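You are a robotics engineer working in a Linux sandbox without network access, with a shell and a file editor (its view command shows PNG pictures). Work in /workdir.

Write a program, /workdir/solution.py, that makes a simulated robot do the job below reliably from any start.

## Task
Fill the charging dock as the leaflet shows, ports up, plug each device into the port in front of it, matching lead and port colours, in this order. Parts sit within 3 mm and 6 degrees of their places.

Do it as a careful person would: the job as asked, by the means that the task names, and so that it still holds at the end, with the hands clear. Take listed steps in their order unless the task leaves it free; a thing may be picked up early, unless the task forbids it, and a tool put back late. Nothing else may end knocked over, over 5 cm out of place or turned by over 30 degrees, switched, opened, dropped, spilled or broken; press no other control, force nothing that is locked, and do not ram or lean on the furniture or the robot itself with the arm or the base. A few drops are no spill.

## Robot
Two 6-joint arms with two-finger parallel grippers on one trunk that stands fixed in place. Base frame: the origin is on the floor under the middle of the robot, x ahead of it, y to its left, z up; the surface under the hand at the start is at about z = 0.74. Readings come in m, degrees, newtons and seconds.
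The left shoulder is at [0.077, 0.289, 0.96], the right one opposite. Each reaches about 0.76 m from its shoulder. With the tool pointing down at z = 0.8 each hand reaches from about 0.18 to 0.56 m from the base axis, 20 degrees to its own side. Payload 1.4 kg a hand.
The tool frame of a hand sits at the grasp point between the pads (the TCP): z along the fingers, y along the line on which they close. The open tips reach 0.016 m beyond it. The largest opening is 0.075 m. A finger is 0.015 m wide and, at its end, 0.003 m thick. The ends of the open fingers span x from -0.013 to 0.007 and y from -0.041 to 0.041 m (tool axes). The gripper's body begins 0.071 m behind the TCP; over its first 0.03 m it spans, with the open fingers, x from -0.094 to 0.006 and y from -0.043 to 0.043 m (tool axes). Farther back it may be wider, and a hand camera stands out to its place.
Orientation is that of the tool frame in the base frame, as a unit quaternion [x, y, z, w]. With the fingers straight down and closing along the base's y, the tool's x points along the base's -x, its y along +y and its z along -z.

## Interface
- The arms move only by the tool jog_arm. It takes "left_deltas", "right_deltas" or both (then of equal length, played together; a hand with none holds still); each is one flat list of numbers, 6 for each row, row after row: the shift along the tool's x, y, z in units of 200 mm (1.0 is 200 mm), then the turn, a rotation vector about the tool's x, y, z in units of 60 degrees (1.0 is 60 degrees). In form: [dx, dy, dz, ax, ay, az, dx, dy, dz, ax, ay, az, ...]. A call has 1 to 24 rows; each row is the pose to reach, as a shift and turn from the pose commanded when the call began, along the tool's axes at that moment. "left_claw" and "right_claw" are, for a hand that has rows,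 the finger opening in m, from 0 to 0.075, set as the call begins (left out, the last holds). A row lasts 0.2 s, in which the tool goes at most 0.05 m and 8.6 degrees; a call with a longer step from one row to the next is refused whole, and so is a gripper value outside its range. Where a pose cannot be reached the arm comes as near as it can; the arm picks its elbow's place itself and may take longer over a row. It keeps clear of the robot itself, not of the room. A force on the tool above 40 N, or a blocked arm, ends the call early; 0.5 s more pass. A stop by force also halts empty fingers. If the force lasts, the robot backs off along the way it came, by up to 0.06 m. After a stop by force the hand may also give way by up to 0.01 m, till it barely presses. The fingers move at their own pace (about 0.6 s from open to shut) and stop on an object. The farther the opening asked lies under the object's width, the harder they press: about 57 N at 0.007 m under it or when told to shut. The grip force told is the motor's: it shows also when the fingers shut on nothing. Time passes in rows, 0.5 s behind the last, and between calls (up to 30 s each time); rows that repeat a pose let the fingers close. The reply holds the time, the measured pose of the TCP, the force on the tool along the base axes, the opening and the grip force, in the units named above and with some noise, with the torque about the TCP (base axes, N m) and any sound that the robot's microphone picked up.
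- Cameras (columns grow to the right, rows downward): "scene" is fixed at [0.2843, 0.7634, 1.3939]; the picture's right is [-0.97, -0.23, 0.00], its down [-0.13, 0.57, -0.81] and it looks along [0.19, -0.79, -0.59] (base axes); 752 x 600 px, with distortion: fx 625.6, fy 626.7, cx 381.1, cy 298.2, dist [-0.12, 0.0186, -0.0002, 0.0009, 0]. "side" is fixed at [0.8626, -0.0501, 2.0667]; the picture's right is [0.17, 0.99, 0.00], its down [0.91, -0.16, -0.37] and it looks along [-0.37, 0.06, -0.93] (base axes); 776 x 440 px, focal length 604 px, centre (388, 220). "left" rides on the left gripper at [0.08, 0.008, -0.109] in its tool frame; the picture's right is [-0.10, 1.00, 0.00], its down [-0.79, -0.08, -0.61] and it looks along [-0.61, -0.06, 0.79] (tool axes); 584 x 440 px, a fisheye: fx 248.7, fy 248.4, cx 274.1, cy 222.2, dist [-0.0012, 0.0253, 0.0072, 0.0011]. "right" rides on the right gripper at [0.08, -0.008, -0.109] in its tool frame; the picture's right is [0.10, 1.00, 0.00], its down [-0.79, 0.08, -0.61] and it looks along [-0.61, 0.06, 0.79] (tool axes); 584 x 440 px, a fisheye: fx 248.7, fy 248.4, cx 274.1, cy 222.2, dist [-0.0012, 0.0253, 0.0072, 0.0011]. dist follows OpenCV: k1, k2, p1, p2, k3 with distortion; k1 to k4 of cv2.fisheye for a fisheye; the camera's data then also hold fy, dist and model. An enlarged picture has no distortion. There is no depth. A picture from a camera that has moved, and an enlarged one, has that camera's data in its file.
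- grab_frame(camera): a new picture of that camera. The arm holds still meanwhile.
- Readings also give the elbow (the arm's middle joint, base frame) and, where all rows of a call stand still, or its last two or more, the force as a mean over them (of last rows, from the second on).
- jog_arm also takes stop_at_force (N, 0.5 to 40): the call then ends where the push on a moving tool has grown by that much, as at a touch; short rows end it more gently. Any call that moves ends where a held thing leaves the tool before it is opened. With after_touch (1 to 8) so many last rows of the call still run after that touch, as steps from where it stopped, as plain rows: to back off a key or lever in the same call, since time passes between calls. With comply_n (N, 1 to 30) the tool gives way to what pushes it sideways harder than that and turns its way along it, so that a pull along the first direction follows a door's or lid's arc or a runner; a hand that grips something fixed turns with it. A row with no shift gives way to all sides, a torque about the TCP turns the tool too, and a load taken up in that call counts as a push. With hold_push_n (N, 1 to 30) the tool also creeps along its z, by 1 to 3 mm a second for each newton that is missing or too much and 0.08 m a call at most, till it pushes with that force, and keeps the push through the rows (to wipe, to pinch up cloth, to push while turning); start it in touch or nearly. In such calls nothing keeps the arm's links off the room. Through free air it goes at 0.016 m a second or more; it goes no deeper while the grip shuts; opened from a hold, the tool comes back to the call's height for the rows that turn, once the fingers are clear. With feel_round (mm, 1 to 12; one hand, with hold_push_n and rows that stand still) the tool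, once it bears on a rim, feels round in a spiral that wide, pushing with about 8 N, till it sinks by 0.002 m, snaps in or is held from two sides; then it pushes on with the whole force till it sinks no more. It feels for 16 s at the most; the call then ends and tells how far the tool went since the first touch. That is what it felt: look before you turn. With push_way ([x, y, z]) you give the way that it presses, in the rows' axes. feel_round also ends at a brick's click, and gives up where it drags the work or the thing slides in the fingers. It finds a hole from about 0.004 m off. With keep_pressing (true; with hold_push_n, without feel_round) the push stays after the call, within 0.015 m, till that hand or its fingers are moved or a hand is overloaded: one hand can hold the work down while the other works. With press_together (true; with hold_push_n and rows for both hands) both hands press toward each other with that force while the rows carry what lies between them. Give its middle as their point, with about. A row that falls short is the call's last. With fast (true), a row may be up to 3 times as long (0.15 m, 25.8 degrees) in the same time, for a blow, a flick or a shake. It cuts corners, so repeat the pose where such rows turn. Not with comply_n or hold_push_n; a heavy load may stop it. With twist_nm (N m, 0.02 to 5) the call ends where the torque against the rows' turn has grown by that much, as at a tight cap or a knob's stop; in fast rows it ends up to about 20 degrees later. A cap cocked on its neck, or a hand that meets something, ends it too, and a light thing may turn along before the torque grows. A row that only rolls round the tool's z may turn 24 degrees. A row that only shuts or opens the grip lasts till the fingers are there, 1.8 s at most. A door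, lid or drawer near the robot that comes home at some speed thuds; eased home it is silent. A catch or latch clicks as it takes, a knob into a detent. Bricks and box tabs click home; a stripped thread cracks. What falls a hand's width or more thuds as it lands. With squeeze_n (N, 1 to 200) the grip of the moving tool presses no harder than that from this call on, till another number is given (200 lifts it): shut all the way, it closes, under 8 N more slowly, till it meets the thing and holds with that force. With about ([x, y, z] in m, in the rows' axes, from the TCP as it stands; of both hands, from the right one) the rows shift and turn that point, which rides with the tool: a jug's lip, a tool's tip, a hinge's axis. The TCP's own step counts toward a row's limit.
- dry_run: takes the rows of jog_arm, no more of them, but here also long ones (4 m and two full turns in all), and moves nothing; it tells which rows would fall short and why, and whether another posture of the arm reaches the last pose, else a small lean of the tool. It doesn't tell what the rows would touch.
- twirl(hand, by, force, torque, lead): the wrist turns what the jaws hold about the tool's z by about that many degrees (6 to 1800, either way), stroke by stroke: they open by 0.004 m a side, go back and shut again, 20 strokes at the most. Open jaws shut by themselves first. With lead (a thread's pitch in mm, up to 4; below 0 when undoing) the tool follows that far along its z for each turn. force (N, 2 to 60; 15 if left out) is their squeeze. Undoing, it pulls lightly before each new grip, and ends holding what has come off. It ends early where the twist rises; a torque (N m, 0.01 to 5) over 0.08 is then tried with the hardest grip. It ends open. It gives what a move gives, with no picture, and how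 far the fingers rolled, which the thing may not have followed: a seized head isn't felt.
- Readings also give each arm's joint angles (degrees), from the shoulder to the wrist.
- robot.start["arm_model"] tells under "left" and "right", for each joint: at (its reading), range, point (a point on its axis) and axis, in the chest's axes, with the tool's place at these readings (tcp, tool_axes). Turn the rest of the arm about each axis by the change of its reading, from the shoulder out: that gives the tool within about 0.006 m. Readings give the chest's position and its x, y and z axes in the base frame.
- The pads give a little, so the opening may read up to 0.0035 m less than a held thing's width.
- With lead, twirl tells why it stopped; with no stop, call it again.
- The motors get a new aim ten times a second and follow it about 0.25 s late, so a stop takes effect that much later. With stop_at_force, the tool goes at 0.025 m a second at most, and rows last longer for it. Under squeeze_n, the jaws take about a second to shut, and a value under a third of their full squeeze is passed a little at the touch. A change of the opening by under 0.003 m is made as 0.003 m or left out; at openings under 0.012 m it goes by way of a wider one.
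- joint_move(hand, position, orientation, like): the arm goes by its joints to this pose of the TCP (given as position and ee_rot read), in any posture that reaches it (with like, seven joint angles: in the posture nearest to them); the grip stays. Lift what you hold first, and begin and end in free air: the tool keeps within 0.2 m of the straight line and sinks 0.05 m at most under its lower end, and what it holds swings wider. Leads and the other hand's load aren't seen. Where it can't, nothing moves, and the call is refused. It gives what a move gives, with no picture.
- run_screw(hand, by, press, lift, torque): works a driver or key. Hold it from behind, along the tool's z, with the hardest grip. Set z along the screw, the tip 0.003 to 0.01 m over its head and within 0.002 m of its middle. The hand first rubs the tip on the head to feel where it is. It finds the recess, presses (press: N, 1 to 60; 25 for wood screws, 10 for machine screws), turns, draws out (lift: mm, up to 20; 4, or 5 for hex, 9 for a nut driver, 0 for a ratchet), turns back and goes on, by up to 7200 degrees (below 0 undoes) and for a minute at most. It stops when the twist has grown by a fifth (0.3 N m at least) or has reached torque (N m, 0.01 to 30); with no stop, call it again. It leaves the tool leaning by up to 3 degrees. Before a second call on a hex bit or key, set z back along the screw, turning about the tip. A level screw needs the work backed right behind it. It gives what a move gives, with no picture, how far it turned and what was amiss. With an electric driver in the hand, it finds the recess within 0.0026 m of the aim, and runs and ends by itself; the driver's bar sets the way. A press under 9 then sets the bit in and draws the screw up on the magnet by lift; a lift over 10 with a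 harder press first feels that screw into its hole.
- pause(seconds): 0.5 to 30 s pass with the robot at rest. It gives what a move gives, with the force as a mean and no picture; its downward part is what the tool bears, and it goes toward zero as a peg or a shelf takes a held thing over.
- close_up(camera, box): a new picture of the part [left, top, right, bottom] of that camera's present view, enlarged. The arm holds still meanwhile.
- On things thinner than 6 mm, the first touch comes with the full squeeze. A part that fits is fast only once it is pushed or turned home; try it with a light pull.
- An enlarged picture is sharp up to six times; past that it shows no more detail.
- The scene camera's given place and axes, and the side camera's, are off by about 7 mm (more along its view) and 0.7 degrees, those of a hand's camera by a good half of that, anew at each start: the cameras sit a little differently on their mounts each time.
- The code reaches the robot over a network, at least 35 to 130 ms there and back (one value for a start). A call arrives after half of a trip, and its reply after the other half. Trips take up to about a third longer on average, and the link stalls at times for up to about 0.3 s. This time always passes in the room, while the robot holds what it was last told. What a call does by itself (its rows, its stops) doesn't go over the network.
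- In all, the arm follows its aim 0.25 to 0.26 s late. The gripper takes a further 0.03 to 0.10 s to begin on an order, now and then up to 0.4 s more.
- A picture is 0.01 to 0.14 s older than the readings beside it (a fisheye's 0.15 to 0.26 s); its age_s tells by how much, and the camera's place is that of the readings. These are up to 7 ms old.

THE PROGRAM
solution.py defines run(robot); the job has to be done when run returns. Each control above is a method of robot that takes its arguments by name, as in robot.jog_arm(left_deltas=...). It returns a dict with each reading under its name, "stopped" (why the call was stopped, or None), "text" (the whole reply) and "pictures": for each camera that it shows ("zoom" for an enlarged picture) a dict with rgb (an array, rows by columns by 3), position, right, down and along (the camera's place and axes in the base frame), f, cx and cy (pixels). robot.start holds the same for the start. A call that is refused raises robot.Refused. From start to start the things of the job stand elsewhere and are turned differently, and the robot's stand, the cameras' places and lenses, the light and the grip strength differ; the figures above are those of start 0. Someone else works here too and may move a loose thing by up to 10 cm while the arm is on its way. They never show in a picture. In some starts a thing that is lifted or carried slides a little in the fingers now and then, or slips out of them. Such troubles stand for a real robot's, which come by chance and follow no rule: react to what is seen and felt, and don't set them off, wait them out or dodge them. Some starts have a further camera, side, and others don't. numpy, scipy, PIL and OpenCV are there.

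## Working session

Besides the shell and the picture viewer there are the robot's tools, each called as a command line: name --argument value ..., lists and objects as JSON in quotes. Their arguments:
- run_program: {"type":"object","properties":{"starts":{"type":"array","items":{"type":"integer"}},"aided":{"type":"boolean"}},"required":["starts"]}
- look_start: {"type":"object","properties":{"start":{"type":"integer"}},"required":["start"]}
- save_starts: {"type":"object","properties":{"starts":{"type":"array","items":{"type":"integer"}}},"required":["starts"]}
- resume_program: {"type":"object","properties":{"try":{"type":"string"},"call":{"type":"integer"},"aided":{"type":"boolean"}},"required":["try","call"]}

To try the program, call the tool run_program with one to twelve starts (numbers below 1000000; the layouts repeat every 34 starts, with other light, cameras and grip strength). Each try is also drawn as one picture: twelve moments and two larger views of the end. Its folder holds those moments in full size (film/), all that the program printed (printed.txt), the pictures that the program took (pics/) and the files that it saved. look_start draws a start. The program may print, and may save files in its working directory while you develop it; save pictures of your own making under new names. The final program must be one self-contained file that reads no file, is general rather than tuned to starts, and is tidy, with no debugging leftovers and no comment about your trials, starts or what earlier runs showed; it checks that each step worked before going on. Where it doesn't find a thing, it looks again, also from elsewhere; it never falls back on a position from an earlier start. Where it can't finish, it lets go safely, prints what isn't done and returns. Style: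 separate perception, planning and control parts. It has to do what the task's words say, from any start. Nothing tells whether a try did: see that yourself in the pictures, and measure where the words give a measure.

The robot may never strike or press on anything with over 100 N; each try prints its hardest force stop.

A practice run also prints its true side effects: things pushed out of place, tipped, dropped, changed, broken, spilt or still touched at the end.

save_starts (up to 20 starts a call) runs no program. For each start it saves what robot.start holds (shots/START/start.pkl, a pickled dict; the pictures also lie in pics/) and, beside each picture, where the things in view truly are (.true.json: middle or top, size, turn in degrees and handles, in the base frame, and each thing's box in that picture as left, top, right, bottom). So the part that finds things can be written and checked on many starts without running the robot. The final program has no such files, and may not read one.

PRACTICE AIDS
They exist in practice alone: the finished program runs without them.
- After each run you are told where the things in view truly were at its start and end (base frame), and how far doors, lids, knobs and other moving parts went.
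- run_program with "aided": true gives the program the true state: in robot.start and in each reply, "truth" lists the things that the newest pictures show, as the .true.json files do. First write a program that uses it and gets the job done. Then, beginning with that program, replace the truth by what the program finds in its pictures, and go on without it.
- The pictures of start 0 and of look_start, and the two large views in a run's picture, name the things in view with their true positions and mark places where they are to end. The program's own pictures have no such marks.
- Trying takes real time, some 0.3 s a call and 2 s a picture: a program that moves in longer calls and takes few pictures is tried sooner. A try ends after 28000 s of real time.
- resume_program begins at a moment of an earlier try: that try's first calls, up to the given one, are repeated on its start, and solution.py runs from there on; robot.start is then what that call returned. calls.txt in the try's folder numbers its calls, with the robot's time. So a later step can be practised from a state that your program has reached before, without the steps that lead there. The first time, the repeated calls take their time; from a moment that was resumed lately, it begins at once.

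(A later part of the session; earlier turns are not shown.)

```bash
cd /workdir && cat src/34_search.py src/36_fit.py src/38_leads.py src/40_scene.py
```

```text
# ======================================================================
# Perception: searching for a part by its colour and silhouette
# ======================================================================

STANDING = np.eye(3)[None]
ROLLING = turn(Y, 90) @ turn(Z, np.arange(0, 180, 30.0))
LYING = ROLLING[::3]


class Evidence:
    """How much each pixel of a view looks like a tint, and how far the sight is free there.

    `solids` stand in the way, and so may anything of the `veils` tints. `alike` are known things
    of the same tint, which tell nothing new.
    """
    COARSE = 4

    def __init__(self, view, tint, solids, alike=(), veils=()):
        self.view = view
        ratios = cv2.GaussianBlur(view.image, (0, 0), 0.6) / view.table
        own = likeness(ratios, tint)
        self.layer = (own / (own + likeness(ratios, "table") + 0.12)).astype(np.float32)
        columns, rows = np.meshgrid(np.arange(0, view.width + self.COARSE, self.COARSE),
                                    np.arange(0, view.height + self.COARSE, self.COARSE))
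        ahead = view.eye + view.rays(np.stack([columns, rows], -1))
        depth = np.min([solid.entry(view.eye, ahead) for solid in [*view.blockers, *solids]], 0, initial=9.0)
        for solid in alike:
            depth[solid.entry(view.eye, ahead, MM) <= depth + 3 * MM] = 0
        coarse = view.sample(np.stack([columns, rows], -1).reshape(-1, 2)) / view.table
        for veil in veils:
            depth[likeness(coarse, veil) > 0.25 + likeness(coarse, "table")] = 0
        self.depth = ndimage.minimum_filter(depth.reshape(rows.shape), 2).astype(np.float32)

    def read(self, points, layer=None):
        """The layer's values at points, and whether they are in sight."""
        pixels = self.view.project(points)
        free = self.view.sample(pixels / self.COARSE, self.depth) + 4 * MM
        seen = self.view.shows(pixels) & (np.linalg.norm(points - self.view.eye, axis=-1) < free)
        return self.view.sample(pixels, self.layer if layer is None else layer), seen

    def girth(self, points):
        """The radius of the largest ball around each point that would show the tint all over."""
        inside = cv2.distanceTransform((self.layer > 0.45).astype(np.uint8), cv2.DIST_L2, 3)
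        radius, seen = self.read(points, inside)
        return radius * np.linalg.norm(points - self.view.eye, axis=-1) / self.view.focal[0], seen


def agreement(shape, frames, evidence, margin):
    """How well the views bear out a part at each of a stack of poses, from below 0 up to 1."""
    block, axes = shape.body, frames[:, :3, :3].swapaxes(1, 2)
    centres, half = apply(frames, block.centre[None]), block.size / 2 - 0.3 * block.rounding
    core = apply(frames, block.centre + np.vstack([CUBE * (0.5, 0.3, 0.7), [(0, 0, 0)]]) * block.size)
    spots = apply(frames, shape.marks[:, :3])
    stations = np.array([-0.75, -0.25, 0.25, 0.75])[:, None] * (axes * half[:, None])[:, :, None, None]
    total, weight = np.zeros(len(frames)), np.full(len(frames), 0.25)
    for witness in evidence:
        sight = centres - witness.view.eye
        distance = np.linalg.norm(sight, axis=-1)
        across = np.cross(axes, unit(sight))
        lengths = np.linalg.norm(across, axis=-1) * np.sqrt(half)
        lengths = (lengths / lengths.sum(1, keepdims=True) / 8)[:, :, None, None]
        across = unit(across)
        corners = (np.sign(across @ axes.swapaxes(1, 2)) * (1 - np.eye(3)) * half) @ axes
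        sides = np.array([-1, 1])[:, None, None]
        rim = centres[:, None, None] + stations + sides * corners[:, :, None, None]
        step = np.maximum(margin, 1.3 * distance / witness.view.focal[0])[..., None, None, None]
        step = step * sides * across[:, :, None, None]
        (inner, inner_seen), (outer, outer_seen) = witness.read(rim - step), witness.read(rim + step)
        seen = lengths * (inner_seen & outer_seen)
        filled, core_seen = witness.read(core)
        marked, marks_seen = witness.read(spots)
        total += np.sum(seen * (inner - outer), axis=(1, 2, 3)) - 0.5 * np.mean(core_seen * np.maximum(0.75 - filled, 0), 1)
        total -= 0.07 * np.sum(marks_seen * np.maximum(np.abs(marked - shape.marks[:, 3]) - 0.25, 0), 1)
        weight += 0.85 * seen.sum(axis=(1, 2, 3)) + 0.15 * core_seen.mean(1)
    return total / weight


def blobs(shape, evidence, low, high, count):
    """Points in a box where the views agree on a lump of the part's colour and thickness."""
    thickness, widest = np.sort(shape.body.size)[:2]
    step = np.clip(thickness / 2, 3.5 * MM, 8 * MM)
    grid = np.stack(np.meshgrid(*(np.arange(a, b, step) for a, b in zip(low, high)), indexing="ij"), -1)
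    votes, voters = np.zeros(grid.shape[:3]), np.full(grid.shape[:3], 1.5)
    for witness in evidence:
        radius, seen = witness.girth(grid)
        votes += seen * (np.minimum(radius / (0.38 * thickness), 1) ** 2 * (radius < 0.8 * widest) - 0.3 * (radius == 0))
        voters += seen
    votes = ndimage.gaussian_filter(votes / voters, 0.8)
    peaks = (votes == ndimage.maximum_filter(votes, int(shape.body.size[2] / step * 0.6) | 1)) & (votes > 0.1)
    return grid[peaks][np.argsort(-votes[peaks])[:count]]


def evolve(shape, frames, evidence, freedom, random):
    """Breeds poses toward the best agreement. `freedom` tells which of the base's six axes may change."""
    size = shape.body.size
    for share in (1.0, 0.7, 0.5, 0.35, 0.25, 0.17, 0.1, 0.06):
        margin = np.clip(share * 0.12 * size.max(), 0.05 * size.max(), 0.45 * size.min())
        scores = agreement(shape, frames, evidence, margin)
        best = np.argsort(-scores)[:max(4, int(24 * share))]
        parents = frames[np.resize(best, 160)]
        steps = random.normal(size=(160, 6)) * freedom * share * np.r_[[0.2 * size.max()] * 3, [0.45] * 3]
        steps *= random.random((160, 6)) < 0.6
        steps[:len(best)] = 0
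        middles = apply(parents, shape.body.centre[None])[:, 0] + steps[:, :3]
        frames = pose(middles, spin(steps[:, 3:]) @ parents[:, :3, :3]) @ pose(-shape.body.centre)
    return float(scores[best[0]]), frames[0]


def resting(shape, stance, middles, yaws, level=TABLE_Z):
    """Poses of a part that rests on a level in a stance, with its middle above given points."""
    height = np.abs(stance[2]) @ shape.body.size / 2
    middles = np.asarray(middles) * (1, 1, 0) + (level + height) * Z
    return pose(middles, turn(Z, yaws) @ stance) @ pose(-shape.body.centre)


def search(shape, evidence, low, high, stances, tumbling=False, count=5):
    """Likely poses of a part in a box, each with its agreement and whether it rests flat, the best first."""
    random, size, broods = np.random.default_rng(0), shape.body.size, []
    for blob in blobs(shape, evidence, low, high, 4 * count):
        scatter = blob + random.normal(size=(300, 3)) * 0.12 * size.max()
        for stance in stances:
            if blob[2] < TABLE_Z + np.abs(stance[2]) @ size + 12 * MM:
                broods.append((resting(shape, stance, scatter, random.uniform(0, 360, 300)), True))
        if tumbling:
            broods.append((pose(scatter, Rotation.random(300, random_state=random).as_matrix()) @ pose(-shape.body.centre), False))
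    broods.sort(key=lambda brood: -agreement(shape, brood[0], evidence, 0.45 * size.min()).max())
    found = []
    for flat in (True, False):
        for frames in [frames for frames, rests in broods if rests == flat][:count]:
            score, frame = evolve(shape, frames, evidence, np.array([1, 1, 0, 0, 0, 1]) if flat else np.ones(6), random)
            found.append((score + 0.03 * flat, frame, flat))
    return sorted(found, key=lambda entry: -entry[0])


# ======================================================================
# Perception: measuring a part whose pose is roughly known
# ======================================================================

FINE_REACHES = (4 * MM, 3 * MM, 2 * MM, 1.2 * MM, 0.8 * MM)
WIDE_REACHES = (11 * MM, 7 * MM, *FINE_REACHES)


def fit_part(views, shape, guess, pivot, prior, others, reaches=FINE_REACHES):
    """Fits a part's edges. `prior` tells how far it may shift and turn along the axes of the `pivot` frame."""
    inside = inverse(pivot) @ guess
    fit = fit_pose(views, lambda view, frame: shape_edges(shape, view, frame @ inside, others).placed(inside),
                   pivot, prior, reaches)
    carry = adjoint(inside)
    return Fit(fit.frame @ inside, carry.T @ fit.information @ carry, fit.support, fit.count)


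def best_fit(views, shape, guess, pivot, prior, slack, others, enough):
    """Fits a part near its guessed pose. Unless that has `enough` support, climbs on in steps as long as `slack`."""
    best, inside = fit_part(views, shape, guess, pivot, prior, others, FINE_REACHES[1:]), inverse(pivot) @ guess
    to_beat = best.support + 0.1
    for attempt, step in enumerate(np.random.default_rng(0).normal(size=(20, 6)) * slack):
        if best.support > (0.86 if attempt else enough):
            break
        start = nudged(best.frame @ inverse(inside), step * (attempt > 0))
        fit = fit_part(views, shape, start @ inside, start, slack, others, WIDE_REACHES[min(attempt, 1):])
        if fit.support > to_beat and fit.count > 0.9 * best.count:
            best, to_beat = fit, fit.support + 0.03
    return best


def port_up(view, shape, frame, others):
    """A device's pose, turned end for end if the view shows that its port is at the other end."""
    ends = frame, frame @ pose(shape.size[2] * Z, turn(X, 180))
    for end, other_end in (ends, ends[::-1]):
        rim = socket_edges(shape)
        points = apply(end, rim.points)
        if unit(view.eye - points[0]) @ end[:3, 2] > 0.4 and view.sees(points, others).all():
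            found = match_edges(view, rim, end, 2.5 * MM, faintest=9.0)
            return end if len(found.points) > 0.4 * found.sought else other_end
    return frame


def colour_share(views, shape, frame, others):
    """How much of what the views show of a part's place has the part's colour."""
    block = shape.body
    points = apply(frame, block.centre + lattice(*[(-0.3, -0.1, 0.1, 0.3)] * 3) * block.size)
    ratios = np.vstack([view.sample(view.project(points[view.sees(points, others)])) / view.table for view in views])
    return float(np.mean(likeness(ratios, block.tint) > 0.08 + likeness(ratios, "table"))) if len(ratios) else 0.0


def anchor(view, edges, others, shift_mm):
    """Moves a view so that edges of known place show where they belong. Tells whether that worked."""
    edges = edges[view.sees(edges.points, others)]
    if len(edges.points) < 25:
        return False
    middle = pose(edges.points.mean(0))
    model = edges.placed(inverse(middle))
    fit = fit_pose([view], lambda *_: model, middle, spreads(shift_mm, 0.15 * shift_mm), (2.2 * shift_mm * MM, *FINE_REACHES))
    print("   anchor", round(fit.support, 2), fit.count, gap(middle, fit.frame) * U)
    if fit.support > 0.5:
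        view.frame = middle @ inverse(fit.frame) @ view.frame
    return fit.support > 0.5


def anchor_at_socket(view, mouth, others, shift_mm):
    """Moves a view across its line of sight so that a socket's dark hole shows where it belongs. Tells whether that worked."""
    edges = Edges.rectangle((0, 0, 0), SOCKET_HOLE, corner=0.3 * MM, step=0.5 * MM)
    sides = edges.across @ (1, 2, 0)
    edges = edges.placed(mouth)
    seen = view.sees(edges.points, others) & (unit(view.eye - mouth[:3, 3])[2] > 0.12)
    scale = view.focal[0] / (inverse(view.frame) @ mouth)[2, 3]
    steps = np.arange(-2.5, 2.51, 1 / 30) * shift_mm * MM
    shifts = lattice(steps, steps, [0])
    light = np.log(view.image.mean(-1) + 10)
    rim, hole = (view.sample(view.project(edges.points + out * MM * edges.across) + scale * shifts[:, None, :2], light) for out in (0.35, -0.55))
    contrast = np.tanh((rim - hole) / 0.2)
    means = [contrast[:, seen & (sides == side)].mean(1) for side in set(sides[seen]) if np.sum(seen & (sides == side)) > 2]
    if len(means) < 2:
        return False
    merit = (np.mean(means, 0) + np.min(means, 0)) / 2 - 0.02 * (np.linalg.norm(shifts, axis=1) / (shift_mm * MM)) ** 2
    best = (merit > merit.max() - 0.04) & (np.linalg.norm(shifts - shifts[merit.argmax()], axis=1) < 0.6 * MM)
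    print("   socket", round(merit.max(), 2), len(means), shifts[best].mean(0)[:2] * 1000)
    if merit.max() > 0.6:
        view.frame = view.frame @ pose(-shifts[best].mean(0))
    return merit.max() > 0.6


# ======================================================================
# Perception: leads
# ======================================================================

def plug_pivot(shape, frame):
    """A level frame in the middle of a lying plug, with x along its length."""
    return flat_pose(*apply(frame, shape.body.centre), heading(frame[:3, 2]))


def plug_poses(shape, views, evidence, spot, others):
    """Likely poses of a plug near a spot, each with a merit that grows with its colour's and its edges' agreement."""
    low, high = np.maximum(spot - 0.045, (-1, -1, TABLE_Z + 3 * MM)), spot + (0.045, 0.045, 0.025)
    for score, frame, rests in search(shape, evidence, low, high, ROLLING, tumbling=True):
        prior = spreads([2, 2, 1.5], [6, 2 if rests else 5, 5])
        fits = [fit_part([view], shape, frame, plug_pivot(shape, frame), prior, others, FINE_REACHES[1:4]) for view in views]
        yield score + 0.1 * rests + sum(fit.support * fit.count for fit in fits) / max(sum(fit.count for fit in fits), 40), frame


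def squared(shape, frame):
    """The pose that closing fingers give a lying plug: rolled flat or on edge, and down on the table if that is near."""
    stance = LYING[int(abs(frame[2, 0]) < 0.84 * abs(frame[2, 1]))]
    pitch = np.degrees(np.arcsin(frame[2, 2]))
    stance = turn(-Y, pitch * (abs(pitch) > 8)) @ stance
    middle = apply(frame, shape.body.centre)
    level = middle[2] - np.abs(stance[2]) @ shape.body.size / 2
    propped = TABLE_Z + 9 * MM * max(stance[2, 2], 0)
    return resting(shape, stance, middle, heading(frame[:3, 2]), propped if level < propped + 8 * MM else level)


def cord_filters(yaw):
    """Weights, on a grid of millimetres, that average along a cord and over the strip on either side of it."""
    cells = lattice(range(-13, 14), range(-13, 14), [0]) @ turn(Z, yaw)
    along, across = (cells[:, k].reshape(27, 27) for k in (0, 1))
    bands = [np.clip(half + 0.5 - np.abs(across - middle), 0, 1) * (np.abs(along) < 7.5) for middle, half in ((0, 1), (-7, 2.5), (7, 2.5))]
    return [(band / band.sum()).astype(np.float32) for band in bands]


def cord_points(views, colour, low, high, solids):
    """Points where all views that see them show a cord on the table with room beside it, and its direction there."""
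    grid, yaws = level_grid((low[0], high[0]), (low[1], high[1]), TABLE_Z + CORD_RADIUS, MM), np.arange(0, 180, 15.0)
    sharp, weakest, voters = 0.0, 1.0, 0
    for view in views:
        ratios = view.sample(view.project(grid)) / view.table
        own, table = likeness(ratios, colour), likeness(ratios, "table")
        anything = np.max([likeness(ratios, name) for name in (*COLOURS, "black")], 0)
        own, anything = ((layer / (layer + table + 0.12)).astype(np.float32) for layer in (own, anything))
        ridges = []
        for middle, *sides in map(cord_filters, yaws):
            ridges.append(cv2.filter2D(own, -1, middle) - np.maximum(*(cv2.filter2D(anything, -1, side) for side in sides)))
        seen = ndimage.minimum_filter(np.kron(view.sees(grid[::4, ::4], solids), np.ones((4, 4), bool))[:len(grid), :grid.shape[1]], 13)
        sharp = sharp + np.maximum(ridges, 0) * seen
        weakest = np.minimum(weakest, np.where(seen, ndimage.maximum_filter(np.array(ridges), (3, 5, 5), mode="wrap"), 1))
        voters = voters + seen
    merit = sharp / np.maximum(voters, 1) * (weakest > 0.17) * (voters >= min(2, len(views)))
    best = merit.max(0)
    peaks = (best == ndimage.maximum_filter(best, 5)) & (best > 0.17)
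    return grid[peaks], yaws[merit.argmax(0)[peaks]]


# ======================================================================
# Perception: what is known of the table
# ======================================================================

UNEXPLORED = Solid.box(pose((0.5, 0, 0.81)), (0.64, 1.2, 0.15))
TABLE_AREA = np.array([(0.17, -0.66), (0.8, 0.62)])


@dataclass(eq=False)
class Place:
    """Where a part can be left: on the table, `depth` deep in its `host` or else in the dock, or to the other hand's `taking`."""
    seat: np.ndarray
    depth: float = 0.0
    host: "Part" = None
    fee: float = 0.0
    taking: "Grip" = None

    @property
    def frame(self):
        return self.seat if self.host is None else self.host.frame @ self.seat

    @property
    def is_socket(self):
        return self.host is not None and self.host.shape.has_port

    @property
    def most_tilt(self):
        """How far from upright a hand may work here."""
        return 58 if self.depth else 100

    @property
    def mouth(self):
        return self.frame @ pose(self.depth * Z)


@dataclass(eq=False)
class Part:
    """A loose thing. It has no frame while it is lost or held, and no place unless it was left in one."""
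    shape: Shape
    frame: np.ndarray = None
    place: Place = None
    snapped: bool = False

    @property
    def middle(self):
        return apply(self.frame, self.shape.body.centre)

    @property
    def depth(self):
        return self.place.depth if self.place else 0.0

    @property
    def solid(self):
        return self.shape.solid(self.frame)

    @property
    def standing(self):
        return self.frame is not None and self.frame[2, 2] > 0.9

    @property
    def is_loose_plug(self):
        return self.shape.is_plug and not self.depth

    @property
    def grip_frame(self):
        """The pose to plan a grip on."""
        return squared(self.shape, self.frame) if self.is_loose_plug else self.frame

    def sits_in(self, places):
        """Whether the part is in one of some places, the right way up and all the way down."""
        if self.place not in places or not self.standing:
            return False
        return self.snapped if self.shape.is_plug else abs(self.height) < 3 * MM

    @property
    def height(self):
        """How far the part stands above its place."""
        return (inverse(self.place.frame) @ self.frame)[2, 3]

    def forget(self):
        self.frame, self.place, self.snapped = None, None, False


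@dataclass(eq=False)
class Lead:
    """A lead's plugs, and the dock's port and the device's socket that they belong in."""
    wide: Part
    narrow: Part
    port: Place
    socket: Place
    handled: bool = False
    tugs: int = 0
    attempts: int = 0

    @property
    def colour(self):
        return self.wide.shape.body.tint

    @property
    def ends(self):
        return (self.wide, self.port), (self.narrow, self.socket)

    @property
    def open_ends(self):
        return [(plug, goal) for plug, goal in self.ends if not plug.sits_in([goal])]

    @property
    def loose_plugs(self):
        return [plug for plug in (self.wide, self.narrow) if plug.is_loose_plug]

    @property
    def waiting_spot(self):
        """Where on the table a plug's tip is handiest: toward the right shoulder, with the cord stretched out from the port."""
        port = self.port.frame[:3, 3]
        back = np.clip(port[0] - 0.21, 0.2, 0.25)
        return np.array([port[0] - back, port[1] - np.sqrt(0.27 ** 2 - back ** 2), TABLE_Z])

    @property
    def outward(self):
        return unit((self.waiting_spot - self.port.frame[:3, 3]) * (1, 1, 0))

    def tether(self, plug=None):
        """Where the cord leaves a seated plug, other than the given one; None if there is none."""
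        tails = [apply(other.frame, other.shape.size[2] * Z) for other, _ in self.ends if other.depth and other is not plug]
        return tails[0] if tails else None

    @property
    def tips(self):
        return np.array([plug.frame[:3, 3] for plug in self.loose_plugs if plug.frame is not None])

    def distance_to_tips(self, points):
        return np.linalg.norm(points[:, None] - self.tips, axis=-1).min(1)

    def stir(self):
        """Forgets where the loose plugs were: the cord drags them along."""
        for plug in self.loose_plugs:
            plug.forget()


class Scene:
    """The dock and the parts, in a base frame that is pinned to the dock."""

    def __init__(self):
        self.dock, self.slots, self.pockets, self.leads = None, [], [], []
        self.rack = Part(RACK)
        self.rack_slots = [Place(slot, RACK.size[2] - slot[2, 3], self.rack) for slot in RACK_SLOTS]
        self.dividers = [Part(DIVIDER, None, place) for place in self.rack_slots[1:]]
        self.devices = [Part(DEVICES[0], None, self.rack_slots[0])] + [Part(shape) for shape in DEVICES[1:]]
        self.plugs = []
        self.cells = level_grid(*TABLE_AREA.T, TABLE_Z, 4 * MM)
        self.bare = np.zeros(self.cells.shape[:2], bool)
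        self.surveyed = False

    @property
    def parts(self):
        return [self.rack, *self.dividers, *self.devices, *self.plugs]

    def set_dock(self, frame):
        self.dock = frame
        self.slots, self.pockets, ports = (
            [Place(frame @ pose((x, y, -depth)), depth) for y in ys]
            for x, ys, depth in ((ROW_X, SLOT_Y, SLOT_DEPTH), (ROW_X, BAY_Y, POCKET_DEPTH), (PORT_X, BAY_Y, WIDE_PLUGS[0].tip)))
        for wide, narrow, port, device in zip(WIDE_PLUGS, NARROW_PLUGS, ports, self.devices):
            socket = Place(pose((device.shape.size[2] - narrow.tip) * Z), narrow.tip, device)
            self.leads.append(Lead(Part(wide), Part(narrow), port, socket))
            self.plugs += self.leads[-1].loose_plugs

    def set_rack(self, frame):
        """Puts the rack somewhere, with all that stands in it."""
        self.rack.frame = frame
        for part in self.within(self.rack_slots):
            part.frame = part.place.frame

    def loose_ends(self):
        """What is not done yet."""
        ends = [(part, self.slots) for part in self.dividers]
        ends += [(part, self.pockets[k:k + 1]) for k, part in enumerate(self.devices)]
        ends += [(plug, [goal]) for lead in self.leads for plug, goal in lead.ends]
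        return [part for part, goals in ends if not part.sits_in(goals)]

    def lead_of(self, plug):
        return next(lead for lead in self.leads if plug in (lead.wide, lead.narrow))

    def within(self, places):
        return [part for part in self.parts if part.place in places]

    def empty(self, places):
        return [place for place in places if not any(part.place is place for part in self.parts)]

    def solids(self, *without):
        """Everything of known place, but for some parts."""
        solids = [part.solid for part in self.parts if part.frame is not None and part not in without]
        if self.dock is not None:
            solids += [solid.placed(self.dock) for solid in DOCK_SOLIDS]
        return solids + ROBOT_STAND

    def obstacles(self, *without):
        """What an arm has to keep clear of: till the next survey after a surprise, that is the whole table."""
        return self.solids(*without) + [UNEXPLORED] * (not self.surveyed)

    def landmarks(self, place, view):
        """The edges of what a deep place is in."""
        host = place.host
        if host is None:
            return DOCK_EDGES.placed(self.dock)
        edges = shape_edges(host.shape, view, host.frame)
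        return (Edges.join([edges, RACK_EDGES]) if host is self.rack else edges).placed(host.frame)

    def note_bare(self, view):
        """Keeps track of where nothing lies on the table."""
        ratios = cv2.GaussianBlur(view.image, (0, 0), 0.8) / view.table
        other = np.max([likeness(ratios, name) for name in (*COLOURS, "black")], 0)
        bare = view.sample(view.project(self.cells), (other < 0.1 + 1.5 * likeness(ratios, "table")).astype(np.float32))
        seen = view.sees(self.cells, self.solids())
        self.bare[seen] = bare[seen] > 0.5

    def free_spots(self, part, room):
        """Points of the table with nothing else within some distance."""
        free = self.bare.copy()
        if part.frame is not None:
            free |= part.solid.distance(self.cells + 3 * MM * Z) < 8 * MM
        for solid in self.solids(part):
            free &= solid.distance(self.cells + 3 * MM * Z) > 6 * MM
        spots = ndimage.distance_transform_edt(np.pad(free, 1), 4 * MM)[1:-1, 1:-1] > room
        return self.cells[::7, ::7][spots[::7, ::7]]
```

```bash
cd /workdir && cat src/70_arm.py src/50_kin.py exp/log.py res.py
```

```text
# ======================================================================
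# Control: one arm
# ======================================================================

ROW_UNITS = np.r_[[0.2] * 3, [np.radians(60)] * 3]


class Arm:
    """Moves one arm to true poses and takes pictures with its camera.

    `offset` is what the calibration was last seen to miss; it fades as the hand goes elsewhere.
    """

    MOST_TRIM, NEGLIGIBLE = spreads(5, 1.5), spreads(0, 0.3)

    def __init__(self, robot, name, chain):
        self.robot, self.name, self.chain = robot, name, chain
        self.lens = View(robot.start["pictures"][name])
        self.calibration = Calibration(chain, inverse(chain.tool) @ self.lens.told)
        self.planner = Planner(chain, self.calibration)
        self.table = self.lens.table
        self.partner, self.heard = None, set()
        self.take(robot.start)
        self.command = self.reading
        self.load = NO_LOAD
        self.offset, self.trim = np.zeros(6), np.zeros(6)

    def take(self, reply):
        rotation = Rotation.from_quat(reply[f"{self.name}_ee_rot"]).as_matrix()
        self.reading = pose(reply[f"{self.name}_position"], rotation)
        self.opening = float(np.clip(reply[f"{self.name}_width"], 0, WIDE_OPEN))
        self.force, self.squeeze = np.array(reply[f"{self.name}_ft_force"]), reply[f"{self.name}_finger_force"]
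        self.heard |= {sound for sound in ("snap", "pop") if sound in str(reply.get("heard"))}

    @property
    def tool(self):
        """Where the tool truly is."""
        return nudged(self.calibration.true_tool(self.reading), self.offset)

    @property
    def aim(self):
        """Where the tool would be if nothing held it back."""
        return nudged(self.calibration.true_tool(self.command), self.offset)

    def solids(self):
        return self.planner.solids(self.tool, self.opening)

    def play(self, tools, rest=1, claw=None, **options):
        """Runs through true poses, one a row. Tells whether it got to the end; a hard knock is a setback."""
        tools = np.concatenate([tools] + [tools[-1:]] * rest) @ inverse(nudged(np.eye(4), self.offset))
        readings = self.calibration.reading_for(tools)
        if claw is not None:
            options[f"{self.name}_claw"] = float(np.clip(claw, 0, WIDE_OPEN))
        for rows in np.array_split(readings, -(-len(readings) // 24)):
            deltas = (gap(self.command, rows) / ROW_UNITS).ravel().tolist()
            try:
                reply = self.robot.jog_arm(**{f"{self.name}_deltas": deltas}, **options)
            except self.robot.Refused as refusal:
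                raise Setback(f"the {self.name} arm refused a move: {refusal}") from None
            self.take(reply)
            self.command = rows[-1]
            if reply["stopped"] or "out of reach" in reply["text"]:
                self.command = self.reading
                if reply["stopped"] and "as much as was asked" in reply["stopped"]:
                    return False
                raise Setback(f"the {self.name} arm was stopped: {reply['stopped'] or 'out of reach'}")
        return True

    def slide(self, tool, step=12 * MM, **options):
        """Goes straight to a pose."""
        return self.play(line(self.aim, tool, step), **options)

    def travel(self, tool, solids, pace=1.0):
        """Goes to a pose by a free way."""
        corners = self.planner.route(self.aim, tool, solids + self.partner.solids(), self.opening, self.load)
        legs = [self.planner.sweep(a, b, pace * 42 * MM, pace * 7.5) for a, b in zip(corners, corners[1:])]
        rows = np.concatenate([np.concatenate([leg, leg[-1:]]) for leg in legs])
        distances, angles = apart(self.aim, rows)
        offsets = np.minimum.accumulate(np.exp(-(distances / 0.12) ** 2 - (angles / 45) ** 2))[:, None] * self.offset
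        self.offset, self.trim = offsets[-1], np.zeros(6)
        self.play(nudged(rows, self.offset - offsets))
        distance, angle = apart(self.command, self.reading)
        if distance > 4 * MM or angle > 0.8:
            self.command = self.reading
            self.slide(tool)

    def settle(self, tool, swing_degrees=1.0):
        """Goes to a pose close by, rocks the joints' friction off there and makes up for any sag."""
        rocking = ((-1) ** np.arange(9) * np.linspace(1, 0, 9))[:, None] * spreads(0, swing_degrees)
        for _ in range(2):
            self.play(np.concatenate([line(self.aim, tool, 6 * MM), nudged(tool, rocking)]), rest=0)
            lag = gap(self.command, self.reading)
            if np.all(np.abs(lag) < spreads(1.5, 0.5)):
                return
            trim = np.clip(self.trim + 0.8 * lag, -self.MOST_TRIM, self.MOST_TRIM)
            self.command, self.trim = nudged(self.command, trim - self.trim), trim

    def make_up(self, point=np.eye(4), share=1.0):
        """Adds to the coming moves a share of what a frame on the hand lags behind its aim, but for the last bit of its turn."""
        lag = gap(self.command @ point, self.reading @ point)
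        lag -= np.clip(lag, -self.NEGLIGIBLE, self.NEGLIGIBLE)
        self.command = nudged(self.command @ point, lag * share) @ inverse(point)

    def set_fingers(self, opening, **options):
        self.play(self.aim[None], rest=3, claw=opening, **options)

    def reopen(self, opening, solids):
        """Changes the opening of empty fingers, first rising till they have the room."""
        if abs(opening - self.opening) > 3 * MM:
            tools = shifted(self.aim, lattice((0, -0.03), [0], (0, 0.025, 0.05, 0.09)))
            room = np.min([self.planner.clearance(tools, solids, width) for width in np.linspace(self.opening, opening, 7)], 0)
            best = np.where(self.planner.slack(tools) > 2, np.minimum(room, 7 * MM), -1).argmax()
            if best:
                self.travel(tools[best], solids)
            self.set_fingers(opening)

    def rise(self, solids):
        """Goes up, and a little back if it must, till the hand is well clear."""
        tools = shifted(self.aim, lattice((0, -0.03), [0], np.arange(0, 0.17, 0.02)))
        room = np.minimum(self.planner.clearance(tools, solids, self.opening, self.load), Planner.MARGIN)
        best = np.where(self.planner.slack(tools) > 2, room, -1).argmax()
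        if best:
            self.slide(tools[best], 20 * MM)

    def placed(self, view):
        view.frame = self.tool @ self.calibration.mount
        view.blockers = [solid.placed(self.tool) for solid in gripper_solids(self.opening)] + self.partner.solids()
        return view

    def posed(self, picture):
        view = View(picture, self.table)
        self.reading = view.told @ inverse(self.calibration.nominal_mount)
        return self.placed(view)

    def ready(self):
        """The camera as it is now, for telling what it would see."""
        return self.placed(self.lens)

    def trust(self, view):
        """Takes the hand's pose from a view of its camera that has been set right."""
        self.offset = gap(self.calibration.true_tool(self.reading), view.frame @ inverse(self.calibration.mount))
        self.placed(view)

    def glance(self):
        """A wide picture."""
        return self.posed(self.robot.grab_frame(camera=self.name)["pictures"][self.name])

    def look(self, points, margin=6):
        """A close picture of some points, as far as the camera covers them."""
        box = self.ready().box_around(points, margin)
        return self.posed(self.robot.close_up(camera=self.name, box=box)["pictures"]["zoom"])


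# ======================================================================
# Planning: the arm's kinematics
# ======================================================================

JOINTS = [0, 1, 3, 4, 5, 6]
JOINT_STIFFNESS = np.array([154.0, 180.0, 209.0, 12.6, 13.4, 14.0])
DOWN = np.diag([-1.0, 1.0, -1.0])


def hand_rotation(yaw=0.0, tilt=0.0):
    """Fingers down and camera toward the robot, then tilted fingers-forward, then yawed."""
    return turn(Z, yaw) @ turn(-Y, tilt) @ DOWN


class Chain:
    """Forward and inverse kinematics of one arm. Angles are in degrees."""

    def __init__(self, model, chest):
        self.home = np.array(model["at"])[JOINTS]
        self.limits = np.array(model["range"])[JOINTS]
        self.points = apply(chest, np.array(model["point"])[JOINTS])
        self.axes = unit(np.array(model["axis"])[JOINTS] @ chest[:3, :3].T)
        self.tool = chest @ pose(model["tcp"], Rotation.from_matrix(np.array(model["tool_axes"]).T).as_matrix())
        self.twists = pose(np.cross(self.points, self.axes), cross_matrix(self.axes)) - np.diag([0, 0, 0, 1])
        self.side = np.sign(self.points[0, 1])
        base, shoulder, elbow, wrist, knuckle, flange = self.points
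        crossing = flange + self.axes[5] * np.dot(knuckle - flange, self.axes[5])
        self.crossing = np.r_[apply(inverse(self.tool), crossing), 1]
        self.root = np.r_[base[:2], shoulder[2]]
        self.lengths = np.linalg.norm([shoulder - self.root, elbow - shoulder, wrist - elbow, crossing - wrist], axis=1)
        self.zero = np.zeros(6)
        self.zero = self.home - self.solve(self.tool)[0]

    def links(self, angles):
        """Points and axes of the joints, and the pose of the tool."""
        changes = np.radians(angles - self.home)[..., None, None]
        steps = np.eye(4) + np.sin(changes) * self.twists + (1 - np.cos(changes)) * (self.twists @ self.twists)
        frames = np.stack(list(itertools.accumulate(np.moveaxis(steps, -3, 0), np.matmul)), -3)
        points = dot(frames[..., :3, :3], self.points[:, None]) + frames[..., :3, 3]
        return points, dot(frames[..., :3, :3], self.axes[:, None]), frames[..., 5, :, :] @ self.tool

    def forward(self, angles):
        return self.links(angles)[2]

    def solve(self, tool):
        """Joint angles for a tool pose, and how many metres are left before the arm is stretched."""
        offset, upper, lower, drop = self.lengths
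        crossing = (tool @ self.crossing)[..., :3] - self.root
        bearing = np.arctan2(crossing[..., 1], crossing[..., 0])
        out = unit(crossing * (1, 1, 0))
        tool_x, tool_y, tool_z = (tool[..., :3, k] for k in range(3))
        pitch = np.arctan2(dot(tool_z, out), tool_z[..., 2]) % (2 * np.pi)
        swing = np.arcsin(np.clip(dot(tool_z, np.cross(Z, out)), -1, 1))
        hinge = np.cos(pitch)[..., None] * out - np.sin(pitch)[..., None] * Z
        roll = np.arctan2(dot(hinge, tool_y), dot(hinge, tool_x))
        far = dot(crossing, out) - offset - drop * np.sin(pitch)
        high = crossing[..., 2] - drop * np.cos(pitch)
        span = np.hypot(far, high)
        bend = np.arccos(np.clip((span ** 2 - upper ** 2 - lower ** 2) / (2 * upper * lower), -1, 1))
        lean = np.arctan2(far, high) - np.arctan2(lower * np.sin(bend), upper + lower * np.cos(bend))
        angles = [-self.side * bearing, lean, bend, pitch - lean - bend, self.side * swing, self.side * roll]
        return np.degrees(np.stack(angles, -1)) + self.zero, upper + lower - span

    def bearing(self, tool, point, newtons):
        """The aims at which the soft joints keep the tool at a pose while it pushes down at a point with each of some forces."""
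        angles = self.solve(tool)[0]
        points, axes, model = self.links(angles)
        give = np.c_[newtons] * np.cross(axes, point - points)[:, 2] / JOINT_STIFFNESS
        return self.forward(angles - np.degrees(give)) @ inverse(model) @ tool

    def slack(self, tool):
        """Room to the nearest limit: degrees of a joint, or millimetres of stretch."""
        angles, spare = self.solve(tool)
        return np.minimum(np.minimum(angles - self.limits[:, 0], self.limits[:, 1] - angles).min(-1), spare / MM)


def chains_of(start):
    chest = pose(start["chest position"], Rotation.from_matrix(np.array(start["chest axes"]).T).as_matrix())
    return {hand: Chain(start["arm_model"][hand], chest) for hand in ("left", "right")}
import pickle as _pk, io as _io, zlib as _zl, base64 as _b64
def _shapes(g): return {s.name:s for s in (g['DIVIDER'],g['RACK'],*g['DEVICES'],*g['WIDE_PLUGS'],*g['NARROW_PLUGS'])}
def dump_job(job,g):
    class P(_pk.Pickler):
        def persistent_id(s,o):
            n=type(o).__name__
            if n=='_Rec': return ('robot',)
            if n=='Shape': return ('shape',o.name)
            if isinstance(o,type) and g.get(o.__name__) is o: return ('class',o.__name__)
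            if o is job.scene.cells: return ('cells',)
            if n=='ndarray' and o.ndim==3 and o.size>300000: return ('zeros',o.shape,o.dtype.str)
            if n=='Generator': return ('rng',)
    f=_io.BytesIO(); P(f,2).dump(job); return _b64.b85encode(_zl.compress(f.getvalue(),9)).decode()
def load_job(text,robot,g):
    class Un(_pk.Unpickler):
        def persistent_load(s,p):
            if p[0]=='robot': return robot
            if p[0]=='shape': return _shapes(g)[p[1]]
            if p[0]=='class': return g[p[1]]
            if p[0]=='cells': return g['Scene']().cells
            if p[0]=='rng': return np.random.default_rng(1)
            return np.zeros(p[1],p[2])
    return Un(_io.BytesIO(_zl.decompress(_b64.b85decode(text)))).load()
import pickle as _pk, builtins as _b, io as _io, traceback as _tb, time as _tm
class _Rec:
    def __init__(s, robot):
        s._r=robot; s.start=robot.start; s.Refused=robot.Refused; s.log=[('start',{},s._strip(robot.start))]
    def _strip(s,r):
        d={k:v for k,v in r.items() if k!='pictures'}
        d['pictures']={k:{a:b for a,b in v.items() if a!='rgb'} for k,v in r.get('pictures',{}).items()}
        return d
    def __getattr__(s,name):
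        if name.startswith('_'): raise AttributeError(name)
        f=getattr(s._r,name)
        def call(**kw):
            if _tm.time()-_T0>_LIMIT: raise KeyboardInterrupt
            try: r=f(**kw)
            except s.Refused as e:
                s.log.append((name,kw,{'refused':str(e)})); raise
            s.log.append((name,kw,s._strip(r))); return r
        return call
_run=run
_out=_io.StringIO()
_rec=None
def print(*a,**k):
    _b.print(f'[{len(_rec.log)-1 if _rec else 0}]',*a,**k,file=_out)
NOTES=[]
_VIEWS={}
_vinit=View.__init__
def _vi(self,picture,table=None):
    _vinit(self,picture,table); self.call=len(_rec.log)-1
    if self.call:
        for k,v in _VIEWS.items():
            if not isinstance(v,tuple) and k<self.call-60: _VIEWS[k]=_vpack(v)
        _VIEWS[self.call]=self
def _vpack(v): return (v.frame,v.table,[(s.corners,s.normals,s.offsets) for s in v.blockers])
View.__init__=_vi
_SNAPS={}
def SNAP(job): _SNAPS[len(_rec.log)-1]=dump_job(job,globals())
def _snapped(f):
    def g(self,*a,**k):
        if _rec and len(_rec.log)-1 not in _SNAPS: SNAP(self)
        return f(self,*a,**k)
    return g
for _n in ('advance','connect','set_off','rearrange'):
    if hasattr(Job,_n): setattr(Job,_n,_snapped(getattr(Job,_n)))
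U=np.r_[[1000]*3,[57.3]*3]
_T0=_tm.time(); _LIMIT=2700
_work=Job.work
def _w(self):
    try: _work(self)
    except Setback: raise
    except Exception:
        _tb.print_exc(file=_out); raise Setback('BUG')
Job.work=_w
def run(robot):
    global _rec
    np.set_printoptions(linewidth=200,suppress=True,precision=2)
    _rec=_Rec(robot); t0=_tm.time()
    try: _run(_rec)
    except BaseException:
        _tb.print_exc(limit=-3,file=_out)
    finally:
        print('real',int(_tm.time()-t0),'cpu',int(_tm.process_time()))
        _pk.dump((_rec.log,NOTES,{k:v if isinstance(v,tuple) else _vpack(v) for k,v in _VIEWS.items()}),open('log.pkl','wb'))
        _pk.dump(_SNAPS,open('snaps.pkl','wb'))
        open('out.txt','w').write(_out.getvalue())
        _b.print(_out.getvalue()[-250:])
"""res.py RUN INDEX [script]: builds solution.py to go on from the last snapshot at or before my log index; prints the call to resume at."""
import sys,glob,pickle,os,re
run,idx=sys.argv[1],int(sys.argv[2]); d=glob.glob(f'/workdir/runs/{run}')[0]
sn=pickle.load(open(d+'/snaps.pkl','rb')); k=max(c for c in sn if c<=idx)
m=re.search(r'^_BASE=(\d+)',open(d+'/solution.py').read(),re.M); base=int(m[1]) if m else 0
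script=open(sys.argv[3]).read() if len(sys.argv)>3 else 'def go(job,robot): job.do()\n'
open('/workdir/exp/_resume.py','w').write(open('/workdir/exp/snap.py').read()+f'\n_BASE={base+k}\n_STATE={sn[k]!r}\n'+script+'''
def run(robot):
    job=load_job(_STATE,robot,globals())
    for a in job.arms:
        if not isinstance(a.load,Load): a.load=Load(a.load)
        if not hasattr(a,'partner'): a.partner,a.snapped=job.arms[a is job.arms[0]],False
    if job.scene.bare.shape!=job.scene.cells.shape[:2]: job.scene.bare=np.zeros(job.scene.cells.shape[:2],bool)
    go(job,robot)
''')
os.system('python3 /workdir/build.py /workdir/exp/_resume.py /workdir/exp/log.py'); print(os.path.basename(d),'index',k,'call',base+k, 'snaps',sorted(sn))
```

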